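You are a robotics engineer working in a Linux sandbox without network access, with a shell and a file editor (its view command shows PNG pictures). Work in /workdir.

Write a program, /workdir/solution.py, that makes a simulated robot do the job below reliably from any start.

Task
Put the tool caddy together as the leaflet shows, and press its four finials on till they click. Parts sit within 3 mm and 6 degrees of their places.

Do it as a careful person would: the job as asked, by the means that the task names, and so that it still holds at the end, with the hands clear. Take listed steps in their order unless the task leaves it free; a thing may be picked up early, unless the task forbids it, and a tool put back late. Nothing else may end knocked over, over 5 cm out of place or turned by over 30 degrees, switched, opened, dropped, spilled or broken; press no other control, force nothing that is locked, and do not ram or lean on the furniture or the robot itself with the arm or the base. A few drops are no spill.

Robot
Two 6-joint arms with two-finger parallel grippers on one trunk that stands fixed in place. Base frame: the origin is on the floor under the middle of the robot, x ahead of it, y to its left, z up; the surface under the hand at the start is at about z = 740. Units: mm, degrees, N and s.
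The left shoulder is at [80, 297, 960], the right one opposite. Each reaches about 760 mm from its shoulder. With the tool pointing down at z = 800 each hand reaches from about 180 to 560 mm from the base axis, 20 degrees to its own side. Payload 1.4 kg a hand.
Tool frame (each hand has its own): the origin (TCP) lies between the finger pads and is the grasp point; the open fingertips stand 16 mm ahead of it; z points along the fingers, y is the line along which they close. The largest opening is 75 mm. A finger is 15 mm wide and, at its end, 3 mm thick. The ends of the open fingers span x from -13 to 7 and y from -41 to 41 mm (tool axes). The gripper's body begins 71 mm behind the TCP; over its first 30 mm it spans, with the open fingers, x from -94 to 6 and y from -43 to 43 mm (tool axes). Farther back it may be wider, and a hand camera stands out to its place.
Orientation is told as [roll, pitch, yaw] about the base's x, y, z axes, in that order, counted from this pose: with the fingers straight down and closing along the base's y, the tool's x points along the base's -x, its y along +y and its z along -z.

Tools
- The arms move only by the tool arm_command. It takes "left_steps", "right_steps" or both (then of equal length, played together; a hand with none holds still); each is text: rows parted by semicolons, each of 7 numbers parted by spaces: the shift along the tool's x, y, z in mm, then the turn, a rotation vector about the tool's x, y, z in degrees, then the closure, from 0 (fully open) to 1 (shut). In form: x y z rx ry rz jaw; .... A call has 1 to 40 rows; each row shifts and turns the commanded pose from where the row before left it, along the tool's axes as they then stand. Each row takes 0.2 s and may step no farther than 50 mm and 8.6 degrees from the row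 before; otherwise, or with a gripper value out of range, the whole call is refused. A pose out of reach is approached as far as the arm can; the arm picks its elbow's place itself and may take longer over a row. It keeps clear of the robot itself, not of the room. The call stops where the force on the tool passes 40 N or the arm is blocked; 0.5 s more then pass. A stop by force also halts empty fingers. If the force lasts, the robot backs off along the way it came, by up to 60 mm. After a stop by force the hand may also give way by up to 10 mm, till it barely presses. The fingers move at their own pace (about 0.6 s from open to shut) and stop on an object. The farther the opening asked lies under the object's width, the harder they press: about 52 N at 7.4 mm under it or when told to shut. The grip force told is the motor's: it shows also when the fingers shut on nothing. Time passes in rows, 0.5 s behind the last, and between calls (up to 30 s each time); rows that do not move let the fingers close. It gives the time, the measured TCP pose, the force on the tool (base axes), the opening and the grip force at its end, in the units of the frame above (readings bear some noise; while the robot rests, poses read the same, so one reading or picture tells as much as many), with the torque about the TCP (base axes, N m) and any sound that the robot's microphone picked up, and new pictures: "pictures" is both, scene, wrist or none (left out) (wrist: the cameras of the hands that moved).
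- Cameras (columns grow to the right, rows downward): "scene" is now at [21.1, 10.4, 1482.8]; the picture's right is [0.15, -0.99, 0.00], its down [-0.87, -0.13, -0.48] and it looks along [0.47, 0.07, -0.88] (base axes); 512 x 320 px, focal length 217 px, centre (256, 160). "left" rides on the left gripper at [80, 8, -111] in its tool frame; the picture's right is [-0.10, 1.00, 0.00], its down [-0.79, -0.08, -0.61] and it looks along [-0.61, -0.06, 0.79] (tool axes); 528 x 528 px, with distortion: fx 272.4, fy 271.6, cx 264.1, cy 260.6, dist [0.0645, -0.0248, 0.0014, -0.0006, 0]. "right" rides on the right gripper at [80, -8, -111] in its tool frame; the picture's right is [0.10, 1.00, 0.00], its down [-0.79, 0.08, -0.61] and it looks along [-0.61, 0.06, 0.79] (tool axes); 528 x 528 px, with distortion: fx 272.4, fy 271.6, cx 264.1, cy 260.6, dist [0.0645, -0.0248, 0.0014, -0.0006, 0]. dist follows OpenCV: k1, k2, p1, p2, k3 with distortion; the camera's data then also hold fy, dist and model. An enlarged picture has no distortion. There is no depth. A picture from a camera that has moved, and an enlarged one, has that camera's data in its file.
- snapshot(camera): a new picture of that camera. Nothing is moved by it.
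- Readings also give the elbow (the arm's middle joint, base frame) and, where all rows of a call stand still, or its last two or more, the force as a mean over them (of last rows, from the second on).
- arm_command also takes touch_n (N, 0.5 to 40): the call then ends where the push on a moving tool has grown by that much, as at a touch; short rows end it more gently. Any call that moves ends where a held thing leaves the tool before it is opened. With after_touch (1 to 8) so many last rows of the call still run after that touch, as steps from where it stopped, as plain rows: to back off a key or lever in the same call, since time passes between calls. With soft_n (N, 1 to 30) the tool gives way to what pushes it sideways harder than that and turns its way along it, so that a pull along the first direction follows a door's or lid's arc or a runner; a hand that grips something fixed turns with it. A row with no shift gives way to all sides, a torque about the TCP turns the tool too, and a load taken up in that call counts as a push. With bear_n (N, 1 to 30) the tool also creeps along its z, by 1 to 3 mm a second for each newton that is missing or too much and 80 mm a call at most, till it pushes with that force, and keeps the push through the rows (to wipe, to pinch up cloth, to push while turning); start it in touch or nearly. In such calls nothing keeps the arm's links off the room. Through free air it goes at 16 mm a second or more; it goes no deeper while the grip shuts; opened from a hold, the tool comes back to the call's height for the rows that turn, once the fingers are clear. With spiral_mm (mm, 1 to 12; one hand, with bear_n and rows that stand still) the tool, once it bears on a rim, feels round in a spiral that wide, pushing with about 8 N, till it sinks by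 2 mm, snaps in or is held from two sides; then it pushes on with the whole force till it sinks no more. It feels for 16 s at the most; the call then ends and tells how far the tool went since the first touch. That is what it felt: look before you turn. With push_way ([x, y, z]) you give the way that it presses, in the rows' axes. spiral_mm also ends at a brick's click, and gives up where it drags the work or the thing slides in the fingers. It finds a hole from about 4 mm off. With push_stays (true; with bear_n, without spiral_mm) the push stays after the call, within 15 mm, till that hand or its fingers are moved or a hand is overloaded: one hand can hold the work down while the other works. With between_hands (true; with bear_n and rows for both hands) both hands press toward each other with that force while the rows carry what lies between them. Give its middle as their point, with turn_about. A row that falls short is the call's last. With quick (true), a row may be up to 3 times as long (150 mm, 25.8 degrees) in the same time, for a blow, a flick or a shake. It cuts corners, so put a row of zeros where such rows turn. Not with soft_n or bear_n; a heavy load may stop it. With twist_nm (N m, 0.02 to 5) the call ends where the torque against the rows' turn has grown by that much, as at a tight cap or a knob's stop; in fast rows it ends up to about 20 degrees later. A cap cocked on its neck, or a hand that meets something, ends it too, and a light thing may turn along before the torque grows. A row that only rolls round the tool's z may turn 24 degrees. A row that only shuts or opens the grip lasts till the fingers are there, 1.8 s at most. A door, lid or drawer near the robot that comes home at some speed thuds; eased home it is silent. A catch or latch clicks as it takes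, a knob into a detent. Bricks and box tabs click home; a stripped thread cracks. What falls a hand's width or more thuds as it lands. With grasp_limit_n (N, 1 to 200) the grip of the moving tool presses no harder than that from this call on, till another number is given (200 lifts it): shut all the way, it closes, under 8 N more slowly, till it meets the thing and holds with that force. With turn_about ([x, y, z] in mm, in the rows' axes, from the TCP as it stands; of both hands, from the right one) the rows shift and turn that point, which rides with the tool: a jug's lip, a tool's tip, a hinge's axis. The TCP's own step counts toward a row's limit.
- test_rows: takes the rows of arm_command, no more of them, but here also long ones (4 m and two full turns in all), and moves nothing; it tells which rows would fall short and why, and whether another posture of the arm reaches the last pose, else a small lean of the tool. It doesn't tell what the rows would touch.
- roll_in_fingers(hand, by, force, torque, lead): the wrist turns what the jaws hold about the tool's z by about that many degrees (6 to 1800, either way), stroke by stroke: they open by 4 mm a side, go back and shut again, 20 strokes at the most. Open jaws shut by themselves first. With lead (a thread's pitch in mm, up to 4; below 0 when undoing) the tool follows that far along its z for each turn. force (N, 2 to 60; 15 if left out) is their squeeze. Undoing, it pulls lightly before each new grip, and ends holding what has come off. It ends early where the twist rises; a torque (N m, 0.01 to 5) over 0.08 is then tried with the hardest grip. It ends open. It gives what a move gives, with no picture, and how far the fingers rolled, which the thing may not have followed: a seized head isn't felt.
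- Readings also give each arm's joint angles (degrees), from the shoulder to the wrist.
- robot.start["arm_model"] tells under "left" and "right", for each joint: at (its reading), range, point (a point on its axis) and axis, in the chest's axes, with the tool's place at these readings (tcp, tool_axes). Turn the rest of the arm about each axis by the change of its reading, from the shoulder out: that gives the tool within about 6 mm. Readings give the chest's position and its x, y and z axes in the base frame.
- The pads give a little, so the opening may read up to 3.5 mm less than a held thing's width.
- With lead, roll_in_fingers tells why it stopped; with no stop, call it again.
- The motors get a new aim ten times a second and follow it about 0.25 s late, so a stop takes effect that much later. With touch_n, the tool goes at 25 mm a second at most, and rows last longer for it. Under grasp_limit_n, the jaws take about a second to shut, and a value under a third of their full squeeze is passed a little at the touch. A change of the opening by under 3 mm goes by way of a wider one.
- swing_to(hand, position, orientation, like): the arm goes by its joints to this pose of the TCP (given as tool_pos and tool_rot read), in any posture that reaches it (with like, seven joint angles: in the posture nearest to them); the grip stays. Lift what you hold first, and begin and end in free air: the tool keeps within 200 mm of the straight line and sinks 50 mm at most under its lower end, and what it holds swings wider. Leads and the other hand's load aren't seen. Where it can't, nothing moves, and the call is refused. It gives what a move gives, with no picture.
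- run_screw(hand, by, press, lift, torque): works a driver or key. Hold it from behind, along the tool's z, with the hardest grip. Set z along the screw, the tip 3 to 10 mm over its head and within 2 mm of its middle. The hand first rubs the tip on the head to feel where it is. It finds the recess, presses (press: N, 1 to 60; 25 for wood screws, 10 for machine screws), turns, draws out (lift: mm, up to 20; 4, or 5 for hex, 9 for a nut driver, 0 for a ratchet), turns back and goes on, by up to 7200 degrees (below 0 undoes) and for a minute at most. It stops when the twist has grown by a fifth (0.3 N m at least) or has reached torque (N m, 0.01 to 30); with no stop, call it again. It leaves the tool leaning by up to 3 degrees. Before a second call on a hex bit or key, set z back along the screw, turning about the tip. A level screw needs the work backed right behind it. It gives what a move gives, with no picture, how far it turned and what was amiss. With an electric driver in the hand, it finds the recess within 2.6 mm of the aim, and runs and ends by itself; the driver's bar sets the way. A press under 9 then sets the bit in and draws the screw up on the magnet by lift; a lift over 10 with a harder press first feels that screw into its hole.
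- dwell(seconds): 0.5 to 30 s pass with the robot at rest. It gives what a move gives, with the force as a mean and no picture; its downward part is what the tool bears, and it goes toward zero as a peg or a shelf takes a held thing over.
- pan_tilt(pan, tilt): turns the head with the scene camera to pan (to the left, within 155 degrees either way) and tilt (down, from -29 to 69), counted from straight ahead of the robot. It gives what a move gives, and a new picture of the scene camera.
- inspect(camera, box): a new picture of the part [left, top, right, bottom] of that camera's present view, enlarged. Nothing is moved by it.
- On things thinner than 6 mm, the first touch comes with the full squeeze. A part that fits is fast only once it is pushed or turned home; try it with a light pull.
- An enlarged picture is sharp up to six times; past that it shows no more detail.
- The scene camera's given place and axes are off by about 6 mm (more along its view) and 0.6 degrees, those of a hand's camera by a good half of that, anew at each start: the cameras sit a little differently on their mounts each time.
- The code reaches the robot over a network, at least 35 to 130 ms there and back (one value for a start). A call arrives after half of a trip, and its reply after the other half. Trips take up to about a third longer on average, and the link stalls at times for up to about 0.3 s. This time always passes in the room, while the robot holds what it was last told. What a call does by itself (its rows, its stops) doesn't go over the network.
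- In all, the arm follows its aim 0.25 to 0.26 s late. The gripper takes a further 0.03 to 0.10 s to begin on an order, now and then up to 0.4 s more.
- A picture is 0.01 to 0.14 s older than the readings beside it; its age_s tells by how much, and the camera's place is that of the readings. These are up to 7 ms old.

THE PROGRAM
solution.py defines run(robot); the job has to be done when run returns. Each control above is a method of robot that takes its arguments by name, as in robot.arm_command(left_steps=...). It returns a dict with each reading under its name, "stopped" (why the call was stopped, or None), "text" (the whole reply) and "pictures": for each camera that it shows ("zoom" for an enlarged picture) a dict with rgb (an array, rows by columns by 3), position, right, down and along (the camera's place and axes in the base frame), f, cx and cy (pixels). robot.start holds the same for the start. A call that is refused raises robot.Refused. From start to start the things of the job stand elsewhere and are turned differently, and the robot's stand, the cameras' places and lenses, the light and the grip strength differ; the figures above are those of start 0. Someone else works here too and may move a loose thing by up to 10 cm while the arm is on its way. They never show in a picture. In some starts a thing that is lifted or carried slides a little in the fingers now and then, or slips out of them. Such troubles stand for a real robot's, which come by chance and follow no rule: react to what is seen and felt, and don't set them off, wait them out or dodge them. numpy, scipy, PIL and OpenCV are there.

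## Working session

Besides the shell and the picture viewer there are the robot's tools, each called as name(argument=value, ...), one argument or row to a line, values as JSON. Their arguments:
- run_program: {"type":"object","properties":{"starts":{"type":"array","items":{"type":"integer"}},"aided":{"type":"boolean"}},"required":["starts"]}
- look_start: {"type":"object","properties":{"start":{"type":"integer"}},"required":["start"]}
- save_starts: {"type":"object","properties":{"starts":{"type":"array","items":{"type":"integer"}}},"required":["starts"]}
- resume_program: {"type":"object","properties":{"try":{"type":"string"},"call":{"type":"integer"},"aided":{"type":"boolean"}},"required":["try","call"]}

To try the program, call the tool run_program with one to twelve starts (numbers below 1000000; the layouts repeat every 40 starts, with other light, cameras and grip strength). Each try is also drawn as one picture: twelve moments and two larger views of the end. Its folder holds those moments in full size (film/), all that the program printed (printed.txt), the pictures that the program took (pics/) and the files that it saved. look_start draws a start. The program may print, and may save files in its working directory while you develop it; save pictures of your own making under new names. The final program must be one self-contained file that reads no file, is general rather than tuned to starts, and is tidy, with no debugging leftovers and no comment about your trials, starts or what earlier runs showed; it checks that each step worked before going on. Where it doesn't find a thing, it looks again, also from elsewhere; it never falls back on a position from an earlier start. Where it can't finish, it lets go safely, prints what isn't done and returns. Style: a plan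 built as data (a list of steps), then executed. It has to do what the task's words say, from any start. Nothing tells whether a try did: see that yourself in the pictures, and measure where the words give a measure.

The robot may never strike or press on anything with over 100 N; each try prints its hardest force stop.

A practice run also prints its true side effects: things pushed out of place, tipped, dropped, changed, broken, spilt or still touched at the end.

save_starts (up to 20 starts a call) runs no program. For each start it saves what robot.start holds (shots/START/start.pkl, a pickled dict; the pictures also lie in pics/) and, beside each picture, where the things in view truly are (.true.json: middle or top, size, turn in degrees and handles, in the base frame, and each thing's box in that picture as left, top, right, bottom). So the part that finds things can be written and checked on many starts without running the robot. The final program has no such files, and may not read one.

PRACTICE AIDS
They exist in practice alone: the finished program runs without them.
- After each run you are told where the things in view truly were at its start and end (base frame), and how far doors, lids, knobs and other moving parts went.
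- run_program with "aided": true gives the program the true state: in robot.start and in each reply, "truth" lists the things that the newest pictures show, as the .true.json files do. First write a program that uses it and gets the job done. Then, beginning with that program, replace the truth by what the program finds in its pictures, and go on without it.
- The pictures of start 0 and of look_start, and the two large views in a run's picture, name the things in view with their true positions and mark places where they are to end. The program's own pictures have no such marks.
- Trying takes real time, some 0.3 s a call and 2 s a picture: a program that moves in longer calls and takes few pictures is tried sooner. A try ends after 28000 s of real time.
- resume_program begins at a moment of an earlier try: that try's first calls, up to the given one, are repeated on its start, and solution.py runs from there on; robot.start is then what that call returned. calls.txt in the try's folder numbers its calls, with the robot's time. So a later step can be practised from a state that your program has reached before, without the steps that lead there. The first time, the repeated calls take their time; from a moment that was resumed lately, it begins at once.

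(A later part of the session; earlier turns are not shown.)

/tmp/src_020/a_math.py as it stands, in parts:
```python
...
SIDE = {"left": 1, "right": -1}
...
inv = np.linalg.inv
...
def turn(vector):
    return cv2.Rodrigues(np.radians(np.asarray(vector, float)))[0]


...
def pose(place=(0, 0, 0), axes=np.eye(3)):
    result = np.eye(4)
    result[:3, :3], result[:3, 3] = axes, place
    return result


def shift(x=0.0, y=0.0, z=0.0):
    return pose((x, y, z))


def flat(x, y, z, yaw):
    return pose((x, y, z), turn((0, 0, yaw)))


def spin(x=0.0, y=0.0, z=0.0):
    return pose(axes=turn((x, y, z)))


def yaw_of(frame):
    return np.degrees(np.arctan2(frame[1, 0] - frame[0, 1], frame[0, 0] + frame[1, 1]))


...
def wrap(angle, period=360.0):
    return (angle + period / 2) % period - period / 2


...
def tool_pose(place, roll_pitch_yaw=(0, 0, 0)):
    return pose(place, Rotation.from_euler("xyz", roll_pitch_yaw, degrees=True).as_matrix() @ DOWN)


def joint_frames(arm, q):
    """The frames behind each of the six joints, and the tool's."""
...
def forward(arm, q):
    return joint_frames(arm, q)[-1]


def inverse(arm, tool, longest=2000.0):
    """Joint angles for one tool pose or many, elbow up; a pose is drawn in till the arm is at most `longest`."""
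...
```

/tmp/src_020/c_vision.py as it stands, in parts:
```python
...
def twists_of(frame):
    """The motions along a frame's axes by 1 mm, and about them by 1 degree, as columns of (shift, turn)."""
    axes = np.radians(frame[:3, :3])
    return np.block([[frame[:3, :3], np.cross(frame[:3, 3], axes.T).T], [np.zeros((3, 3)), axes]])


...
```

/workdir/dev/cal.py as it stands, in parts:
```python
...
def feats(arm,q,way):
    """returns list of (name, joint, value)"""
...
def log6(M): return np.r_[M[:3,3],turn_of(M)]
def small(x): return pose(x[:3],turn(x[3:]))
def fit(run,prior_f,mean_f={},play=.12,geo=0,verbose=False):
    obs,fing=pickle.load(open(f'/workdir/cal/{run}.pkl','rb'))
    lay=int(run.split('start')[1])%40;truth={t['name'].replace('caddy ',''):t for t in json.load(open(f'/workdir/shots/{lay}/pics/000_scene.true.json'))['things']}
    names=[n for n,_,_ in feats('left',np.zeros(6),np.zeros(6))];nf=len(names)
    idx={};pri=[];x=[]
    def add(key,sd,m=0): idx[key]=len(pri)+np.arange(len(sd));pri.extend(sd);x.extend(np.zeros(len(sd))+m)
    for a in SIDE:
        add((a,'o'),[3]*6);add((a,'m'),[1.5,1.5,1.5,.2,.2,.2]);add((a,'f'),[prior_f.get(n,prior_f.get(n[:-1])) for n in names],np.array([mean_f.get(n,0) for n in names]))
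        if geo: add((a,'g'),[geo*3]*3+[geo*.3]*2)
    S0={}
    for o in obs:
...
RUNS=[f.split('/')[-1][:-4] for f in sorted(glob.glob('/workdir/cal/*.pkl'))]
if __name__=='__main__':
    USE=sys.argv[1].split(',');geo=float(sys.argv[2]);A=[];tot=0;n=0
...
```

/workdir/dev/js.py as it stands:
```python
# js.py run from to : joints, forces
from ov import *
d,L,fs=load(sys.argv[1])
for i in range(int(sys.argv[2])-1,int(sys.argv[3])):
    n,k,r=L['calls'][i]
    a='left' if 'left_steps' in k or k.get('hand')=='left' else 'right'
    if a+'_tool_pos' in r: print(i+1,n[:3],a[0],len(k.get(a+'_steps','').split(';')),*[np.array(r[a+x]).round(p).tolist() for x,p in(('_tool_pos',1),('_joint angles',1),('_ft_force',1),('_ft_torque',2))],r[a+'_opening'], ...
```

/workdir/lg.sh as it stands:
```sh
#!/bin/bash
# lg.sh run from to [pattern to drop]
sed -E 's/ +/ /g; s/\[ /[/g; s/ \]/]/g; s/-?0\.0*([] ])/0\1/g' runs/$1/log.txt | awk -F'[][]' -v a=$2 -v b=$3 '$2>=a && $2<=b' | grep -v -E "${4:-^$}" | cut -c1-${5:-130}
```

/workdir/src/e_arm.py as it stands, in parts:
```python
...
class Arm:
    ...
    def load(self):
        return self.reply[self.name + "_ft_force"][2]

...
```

```bash
cd /workdir; export OMP_NUM_THREADS=1; cat > dev/cal3.py <<'E'
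# generic numeric-jacobian fit for error models
from cal import *
import cal
cal.USE=['tau']
def torques(a,q): return np.r_[0,[v for _,_,v in feats(a,q,0*q)]]
REF=inverse('left',tool_pose((400,300,850)))
def model(kind,a,o,p):
    q=o['q'];off,fl,g,t=p[:6],p[6:12],p[12:15],p[15:17]
    sag=fl*o['tau'];T=forward(a,q+off+sag)
    if kind=='tcp': T[:3,3]=forward(a,q+off*(1,1,1,0,0,0)+sag)[:3,3]
    if kind=='tcpall': T[:3,3]=forward(a,q+sag)[:3,3]
    if kind=='base': T[:3,3]-=(forward(a,REF+off)-forward(a,REF))[:3,3]
    if kind=='basew': T[:3,3]-=(forward(a,REF+off*(0,0,0,1,1,1))-forward(a,REF))[:3,3]
    if kind=='tool': T=T@shift(*-(inv(forward(a,REF))@forward(a,REF+off))[:3,3])
    if kind=='azi': r=REF.copy();r[0]=q[0];T[:3,3]-=(forward(a,r+off)-forward(a,r))[:3,3]
    if kind=='rot': T=forward(a,q+off*(1,1,1,0,0,0)+sag)@spin(*off[3:])
    sh=shift(60,300*SIDE[a],960)
    return sh@pose(g,turn((*t,0)))@inv(sh)@T
def fit2(run,kind,sd,mean,play=.1):
    obs,fing=pickle.load(open(f'/workdir/cal/{run}.pkl','rb'));obs=obs[::2]
    lay=int(run.split('start')[1])%40;truth={t['name'].replace('caddy ',''):t for t in json.load(open(f'/workdir/shots/{lay}/pics/000_scene.true.json'))['things']}
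    idx={};pri=[];x=[]
    def add(key,sd,m=0): idx[key]=len(pri)+np.arange(len(sd));pri.extend(sd);x.extend(np.zeros(len(sd))+m)
    for a in SIDE: add(a,sd,np.array(mean));add((a,'m'),[1,1,1,.2,.2,.2])
    S0={}
    for o in obs:
        key=(o['name'],o['seg']);o['tau']=torques(o['arm'],o['q'])
        if key not in S0:
            S0[key]=o['S']
            if o['seg']==0 and o['name'] in truth:
                t=truth[o['name']];y=yaw_of(o['S']);S0[key]=flat(*t['centre'][:2],o['S'][2,3],y+wrap(t['yaw']-y,180));add(key,[.5,.5,.4])
            else: add(key,[30,30,5])
    x=np.array(x,float);x0=x.copy();pri=np.array(pri,float);U=np.array([1,1,1,57.2958,57.2958,57.2958])[:,None]
    for it in range(5):
        H=np.diag(pri**-2);g=-(x-x0)/pri**2;R=[];cost=0
        for o in obs:
            a=o['arm'];key=(o['name'],o['seg']);sx=x[idx[key]];Si=inv(S0[key]@flat(sx[0],sx[1],0,sx[2]));p=x[idx[a]]
            T=Si@model(kind,a,o,p);C=T@fing[a]@small(x[idx[a,'m']]);res=log6(o['rel']@inv(C))
            if it in(0,2):
                Ti=inv(T);o['J']=np.array([log6(Si@model(kind,a,o,p+.01*e)@Ti)*100 for e in np.eye(len(p))]).T
                fr=joint_frames(a,o['q']);tw=lambda f:twists_of(Si@f)*U;s=SIDE[a]
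                Jq=np.array([-s*tw(fr[0])[:,5],tw(fr[1])[:,4],tw(fr[2])[:,4],tw(fr[3])[:,4],s*tw(fr[4])[:,3],s*tw(fr[5])[:,5]]).T
                o['W']=inv(4*o['cov']+Jq@Jq.T*play**2+np.diag([.5,.5,.1,.03,.03,.2])**2)
            J=np.zeros((6,len(x)));J[:,idx[a]]=o['J'];J[:,idx[a,'m']]=twists_of(C)*U;J[:,idx[key]]=-np.eye(6)[:,[0,1,5]]
            W=o['W'];m=res@W@res;w=1/(1+m/18) if it else 1
            H+=w*J.T@W@J;g+=w*J.T@W@res;cost+=18*np.log(1+m/18);R.append(np.r_[m,res])
        x+=np.linalg.solve(H,g)
    cost+=(((x-x0)/pri)**2).sum()
    return dict(x=x,idx=idx,R=np.array(R),obs=obs,ev=cost+np.linalg.slogdet(H*np.outer(pri,pri))[1])
def report(kind,sd,mean):
    A=[];tot=0;n=0
    for run in RUNS:
        r=fit2(run,kind,sd,mean);tot+=r['ev'];n+=len(r['obs'])
        for a in SIDE:
            if sum(o['arm']==a for o in r['obs'])>12: A.append(r['x'][r['idx'][a]])
    A=np.array(A);print(kind,'ev %.0f'%tot,n,'\n  mean',A.mean(0),'\n  sd  ',A.std(0),flush=True);return A
SD=[.6,.6,.6,2.4,2,2.4,1e-3,.03,.06,.12,.2,.01,2,2,2,.2,.3];MEAN=[0]*6+[0,.03,.13,.25,.35,0]+[0,0,0,0,-.5]
if __name__=='__main__':
    for kind in sys.argv[1:]: report(kind,SD,MEAN)
E
(python dev/cal3.py tcp base tool tcpall) & (python dev/cal3.py azi basew rot) > /tmp/c2; wait; cat /tmp/c2
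```

```text
tcp ev 8104 852 
  mean [-0.08  0.15 -0.17 -0.16  0.4  -0.17 -0.    0.03  0.12  0.25  0.38 -0.    0.66  0.36 -0.76  0.02 -0.73] 
  sd   [0.56 0.27 0.96 1.66 1.49 2.27 0.   0.01 0.08 0.08 0.12 0.   3.92 2.46 2.67 0.15 0.3 ]
base ev 6048 852 
  mean [-0.06  0.05 -0.06 -0.16  0.36 -0.12  0.    0.03  0.11  0.24  0.36  0.    1.23  0.21 -0.7   0.04 -0.75] 
  sd   [0.4  0.25 0.33 2.49 1.45 2.08 0.   0.01 0.02 0.05 0.08 0.   0.64 1.12 1.23 0.15 0.28]
tool ev 7974 852 
  mean [ 0.02  0.04 -0.13 -0.11  0.35 -0.12 -0.    0.03  0.11  0.25  0.36  0.    0.14  0.04 -0.57  0.03 -0.76] 
  sd   [0.62 0.64 1.2  2.24 1.45 2.05 0.   0.03 0.2  0.05 0.07 0.   7.24 1.11 1.67 0.15 0.27]
tcpall ev 8482 852 
  mean [-0.11 -0.01 -0.01 -0.13  0.39 -0.21 -0.    0.04  0.1   0.24  0.39  0.    1.18 -0.29 -1.06  0.03 -0.74] 
  sd   [0.52 0.1  0.1  1.6  1.49 2.15 0.   0.02 0.2  0.08 0.13 0.   5.61 3.17 2.47 0.15 0.29]
azi ev 7738 852 
  mean [ 0.01  0.05 -0.14 -0.05  0.39 -0.06 -0.    0.04  0.1   0.23  0.4   0.    1.17 -0.41 -0.93  0.05 -0.74] 
  sd   [0.67 0.25 0.98 2.69 1.43 1.99 0.   0.01 0.19 0.06 0.12 0.   5.67 2.62 3.17 0.14 0.29]
basew ev 6090 852 
  mean [-0.05  0.08 -0.18 -0.12  0.36 -0.12 -0.    0.03  0.12  0.24  0.36  0.    0.87  0.37 -0.67  0.03 -0.75] 
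  sd   [0.28 0.28 0.27 2.5  1.44 2.08 0.   0.01 0.01 0.05 0.07 0.   1.38 2.16 0.74 0.14 0.29]
rot ev 15132 852 
  mean [ 0.06  0.09 -0.12  0.01 -0.   -0.23 -0.    0.02  0.12  0.25  0.43  0.   -0.21  0.31 -1.45  0.12 -0.94] 
  sd   [0.61 0.83 1.54 0.72 0.65 2.17 0.   0.06 0.09 0.12 0.29 0.   5.7  2.73 6.83 0.7  0.61]
```

```bash
cd /workdir; export OMP_NUM_THREADS=1; cat > dev/cal4.py <<'E'
from cal3 import *
import cal3
v=sys.argv[1]
if v=='a':
    report('base',[.5,.5,.5,2.4,1.6,2.3,1e-3,.05,.1,.15,.3,.01,4,4,6,.2,.5],[0]*6+[0,.03,.11,.25,.35,0]+[1,0,0,0,-.5])
    report('base',[.4,.3,.3,2.4,1.6,2.3,1e-3,.01,.02,.05,.1,.01,1,1,1,.15,.25],[0]*6+[0,.03,.11,.25,.35,0]+[1.2,0,-.7,0,-.75])
    report('base',[.4,.3,.3,2.4,1.6,2.3,1e-3,.01,.02,.05,.1,.01,1,1,1,.01,.01],[0]*6+[0,.02,.05,.2,.35,0]+[1.2,0,2,0,0])
else:
  for ref in ((300,300,850),(400,300,950),(300,300,976),(400,260,800)):
    cal3.REF=inverse('left',tool_pose(ref));print(ref)
    report('base',[.4,.3,.3,2.4,1.6,2.3,1e-3,.01,.02,.05,.1,.01,1,1,1,.15,.25],[0]*6+[0,.03,.11,.25,.35,0]+[1.2,0,-.7,0,-.75])
E
python dev/cal4.py a & python dev/cal4.py b > /tmp/c2; wait; cat /tmp/c2
```

```text
base ev 6143 852 
  mean [-0.03  0.05 -0.06 -0.14  0.35 -0.1  -0.    0.03  0.11  0.25  0.39  0.    1.69  0.35 -0.95  0.04 -0.78] 
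  sd   [0.34 0.27 0.26 2.48 1.44 2.08 0.   0.01 0.03 0.06 0.14 0.   1.18 1.21 1.81 0.14 0.3 ]
base ev 5888 852 
  mean [-0.03  0.06 -0.04 -0.14  0.35 -0.08  0.    0.03  0.11  0.25  0.36  0.    1.45  0.09 -0.97  0.03 -0.78] 
  sd   [0.41 0.17 0.22 2.52 1.44 2.08 0.   0.   0.01 0.01 0.02 0.   0.43 0.87 0.74 0.13 0.25]
base ev 8083 852 
  mean [-0.06 -0.11  0.04 -0.15  0.6  -0.23 -0.    0.03  0.06  0.2   0.29  0.    1.18  0.1   1.99  0.   -0.01] 
  sd   [0.43 0.17 0.22 2.55 1.46 2.04 0.   0.01 0.   0.01 0.05 0.   0.38 1.75 0.43 0.   0.  ]
(300, 300, 850)
base ev 5905 852 
  mean [-0.04  0.08 -0.03 -0.16  0.35 -0.1  -0.    0.03  0.11  0.25  0.36  0.    1.42  0.06 -0.92  0.03 -0.78] 
  sd   [0.38 0.18 0.22 2.52 1.43 2.08 0.   0.   0.01 0.01 0.02 0.   0.49 1.16 0.68 0.13 0.25]
(400, 300, 950)
base ev 5889 852 
  mean [-0.02  0.05 -0.06 -0.12  0.35 -0.08  0.    0.03  0.11  0.25  0.36  0.    1.46  0.09 -0.94  0.02 -0.78] 
  sd   [0.41 0.17 0.2  2.5  1.44 2.08 0.   0.   0.01 0.01 0.02 0.   0.44 0.88 0.75 0.13 0.25]
(300, 300, 976)
base ev 5906 852 
  mean [-0.04  0.06 -0.05 -0.13  0.35 -0.09 -0.    0.03  0.11  0.25  0.36  0.    1.45  0.08 -0.89  0.03 -0.78] 
  sd   [0.38 0.19 0.2  2.5  1.44 2.08 0.   0.   0.01 0.01 0.02 0.   0.51 1.17 0.71 0.13 0.25]
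(400, 260, 800)
base ev 5918 852 
  mean [-0.03  0.07 -0.04 -0.15  0.35 -0.09  0.    0.03  0.11  0.25  0.36  0.    1.49 -0.03 -0.99  0.03 -0.78] 
  sd   [0.4  0.16 0.22 2.52 1.44 2.08 0.   0.   0.01 0.01 0.02 0.   0.43 1.18 0.74 0.13 0.24]
```

```bash
cd /workdir; ./lg.sh 024_start58 0 60 'File|\^|^ |push ' 260 | cut -c1-330; python dev/js.py 024_start58 11 45 | cut -c1-110
```

```text
[0] obs0 l fingers s=0.83 [-2.6 -4.6 3.7] [-0.3 0 0.1] 0.5s
[0] obs1 r fingers s=0.92 [-5. -0.1 5.8] [-0.1 -0.1 0] 0.5s
[8] obs2 h base s=0.93 [-2.2 -1.8 -5.6] [-0.3 -0.1 1.1] 0.5s
[8] obs3 h base s=0.93 [2.2 1.8 -5.5] [0.3 0.1 1.1] 0.4s
[9] obs4 h panel rack s=0.79 [0.1 -0.4 -0.1] [0.2 0 1.7] 0.8s
[10] obs5 h post rack s=0.85 [3.7 -2.9 0.3] [-0.1 0.1 -1.] 1.2s
[10] obs6 h post rack s=0.68 [-3.7 2.9 0.3] [0.1 -0.1 -1.] 0.7s
[10] base [357.36 64.57 756.] -34.85
[10] panel rack [414.55 318.59 760] -98.26
[10] post rack [310.47 -263.49 760] -60.97
[10] finial [512.46 -247.39 740] 0.0
[10] finial [352.14 -115.27 740] 0.0
[10] finial [204.29 -115.89 740] 0.0
[16] obs7 r finial s=0.88 [7.7 26.2 6.8] [2.6 0.8 -0.7] 0.6s
[19] obs8 r finial s=0.83 [0.9 1.1 -0.4] [-0.8 0.1 0.5] 0.2s
[19] pre-grasp [1.86 -1.08 0.07]
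[20] down [0.12 0.35 -0.86] [0.23 -0.03 -0.07]
[22] opening 23.5
[26] obs9 r finial s=0.92 [1.2 -0.1 0.5] [0 0 0] 0.3s
[35] obs10 r finial s=0.84 [-0.3 0.6 -0.5] [0 0.2 0] 0.5s
[36] TROUBLE the right arm was stopped (right hand out of reach, approached as far as the arm can: row 26 (row 26: the arm would meet the robot's body; short by 4.0 mm and 4.0 degrees))
[38] TROUBLE the right arm was stopped (right hand out of reach, approached as far as the arm can: row 1 (row 1: the arm would meet the robot's body; short by 5.0 mm and 2.0 degrees))
[41] TROUBLE the right arm was stopped (right hand out of reach, approached as far as the arm can: row 8 (row 8: joint 4 at its end (1 is at the shoulder); short by 7.0 mm and 0 degrees))
[43] TROUBLE the right arm was stopped (right hand out of reach, approached as far as the arm can: row 2 (row 2: joint 4 at its end (1 is at the shoulder); short by 6.0 mm and 0 degrees))
[45] TROUBLE the right arm was stopped (right hand out of reach, approached as far as the arm can: row 2 (row 2: joint 4 at its end (1 is at the shoulder); short by 17.0 mm and 2.0 degrees))
11 arm r 24 [262.7, -266.1, 1006.5] [-15.8, -18.5, 0.0, 118.1, 81.6, 44.5, -94.1] [0.7, 2.3, 2.3] [-0.08, 0.0,
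12 arm l 25 [273.5, 118.9, 956.2] [46.3, 9.3, 0.0, 100.0, 71.5, 89.6, -43.8] [1.2, 1.0, 2.6] [-0.01, -0.04, 0.
14 arm l 19 [229.7, 286.1, 999.0] [-23.3, -23.3, 0.0, 122.0, 81.8, 48.2, -70.4] [3.1, -0.4, 2.3] [0.1, 0.0, 0.
15 arm r 29 [210.0, -142.3, 828.7] [41.8, 22.3, 0.0, 119.2, 53.2, 86.9, 11.5] [0.6, -0.1, 2.9] [0.04, 0.09, 0.
17 arm r 5 [211.9, -123.1, 807.0] [42.6, 26.5, 0.0, 118.6, 47.9, 83.7, 12.3] [-3.0, -3.5, 1.1] [-0.07, 0.0, 0.
18 arm r 8 [209.7, -126.3, 796.8] [42.6, 27.9, 0.0, 119.7, 45.9, 84.0, 12.3] [0.9, 0.0, 2.5] [0.02, 0.07, -0.0
20 arm r 9 [203.1, -127.1, 764.9] [43.9, 33.1, 0.0, 121.6, 39.7, 84.7, 13.1] [0.7, -1.0, 1.7] [0.02, 0.09, 0.0
21 arm r 3 [203.1, -127.3, 764.7] [43.8, 33.2, 0.0, 121.5, 39.7, 84.6, 13.1] [-1.5, -0.1, 0.3] [0.07, -0.03, -
22 arm r 1 [203.3, -127.4, 764.7] [43.7, 33.2, 0.0, 121.5, 39.7, 84.6, 13.1] [-0.9, -0.7, 0.0] [0.03, -0.06, -
23 arm r 9 [207.8, -126.2, 783.8] [43.4, 31.1, 0.0, 119.2, 44.7, 84.8, 12.7] [-1.3, 0.1, -3.5] [0.05, 0.02, -0
24 arm r 4 [208.5, -126.9, 798.8] [43.3, 28.7, 0.0, 118.5, 47.8, 84.9, 12.6] [-1.8, 0.1, -3.7] [0.09, 0.0, -0.
25 arm r 13 [280.6, -37.9, 803.9] [48.3, 48.4, 0.0, 81.1, 64.8, 87.3, 2.6] [-4.1, -4.5, 0.7] [0.07, -0.01, -0.
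27 arm r 4 [281.6, -38.4, 788.4] [47.9, 50.1, 0.0, 81.9, 62.3, 86.9, 2.4] [0.3, 1.3, 1.8] [-0.1, -0.02, -0.05]
28 arm r 8 [279.6, -38.7, 775.7] [48.2, 51.5, 0.0, 82.7, 60.5, 87.3, 3.1] [1.3, -0.6, 2.5] [-0.02, 0.1, 0.02] 
29 arm r 9 [279.5, -39.0, 764.5] [48.3, 52.9, 0.0, 82.8, 59.0, 87.4, 3.0] [-0.8, -1.1, 6.9] [0.11, -0.04, -0.1
30 arm r 3 [279.7, -39.1, 765.4] [48.2, 52.9, 0.0, 82.8, 59.1, 87.3, 3.0] [-0.1, -0.7, 0.1] [-0.01, -0.02, -0.
31 arm r 1 [279.9, -39.2, 765.4] [48.2, 52.9, 0.0, 82.8, 59.1, 87.3, 3.0] [0.7, -0.9, 0.3] [0.0, 0.02, 0.0] 45
32 arm r 5 [278.0, -41.1, 771.7] [48.2, 52.2, 0.0, 82.8, 60.4, 87.4, 2.9] [-0.4, 0.0, -3.5] [0.08, -0.03, -0.0
33 arm r 6 [276.0, -43.2, 808.1] [48.4, 48.1, 0.0, 81.3, 66.5, 87.6, 2.8] [0.5, -1.1, -2.9] [0.08, 0.01, -0.07
34 swi r 1 [275.7, -43.5, 807.8] [48.3, 48.2, 0.0, 81.4, 66.5, 87.5, 2.9] [-1.1, 0.1, 0.8] [0.0, 0.02, 0.0] 45
36 arm r 37 [196.9, -46.1, 828.1] [50.0, 27.7, 0.0, 109.9, 62.1, 55.7, -102.8] [4.6, 3.5, -2.0] [-0.06, -0.09,
37 arm r 3 [196.5, -45.7, 828.3] [50.0, 27.7, 0.0, 109.9, 62.1, 55.6, -103.4] [3.6, 2.7, -1.8] [-0.06, -0.11, 
38 arm r 10 [196.3, -45.8, 828.3] [50.0, 27.7, 0.0, 109.9, 62.1, 55.6, -103.4] [4.2, 2.1, -2.0] [-0.07, -0.12,
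39 arm r 3 [194.8, -46.6, 829.0] [50.1, 27.7, 0.0, 109.9, 62.7, 55.3, -104.1] [1.6, 1.2, -1.5] [-0.06, -0.04, 
40 arm r 10 [208.1, -47.3, 854.4] [47.8, 27.2, 0.0, 104.5, 70.6, 55.5, -108.0] [-6.1, -3.3, 0.7] [0.02, -0.04,
41 arm r 9 [205.1, -51.9, 931.4] [47.6, 20.5, 0.0, 95.6, 86.7, 55.5, -109.4] [-0.2, 0.0, -2.6] [0.0, -0.08, -0
42 arm r 3 [205.0, -51.9, 932.3] [47.6, 20.5, 0.0, 95.4, 87.0, 55.5, -109.4] [-0.7, 0.4, -2.8] [-0.01, -0.06, 
43 arm r 9 [208.4, -52.2, 939.9] [47.0, 18.9, 0.0, 95.3, 87.1, 55.5, -109.9] [-0.8, 0.4, -2.5] [0.03, 0.0, -0.
44 arm r 3 [208.8, -51.8, 940.4] [47.0, 18.9, 0.0, 95.1, 87.1, 55.5, -109.9] [-1.3, 0.0, -3.2] [0.03, -0.05, -
45 arm r 9 [211.7, -51.0, 941.9] [46.8, 19.0, 0.0, 94.7, 87.1, 55.6, -109.9] [-3.7, -0.4, -2.0] [0.08, 0.02, -
```

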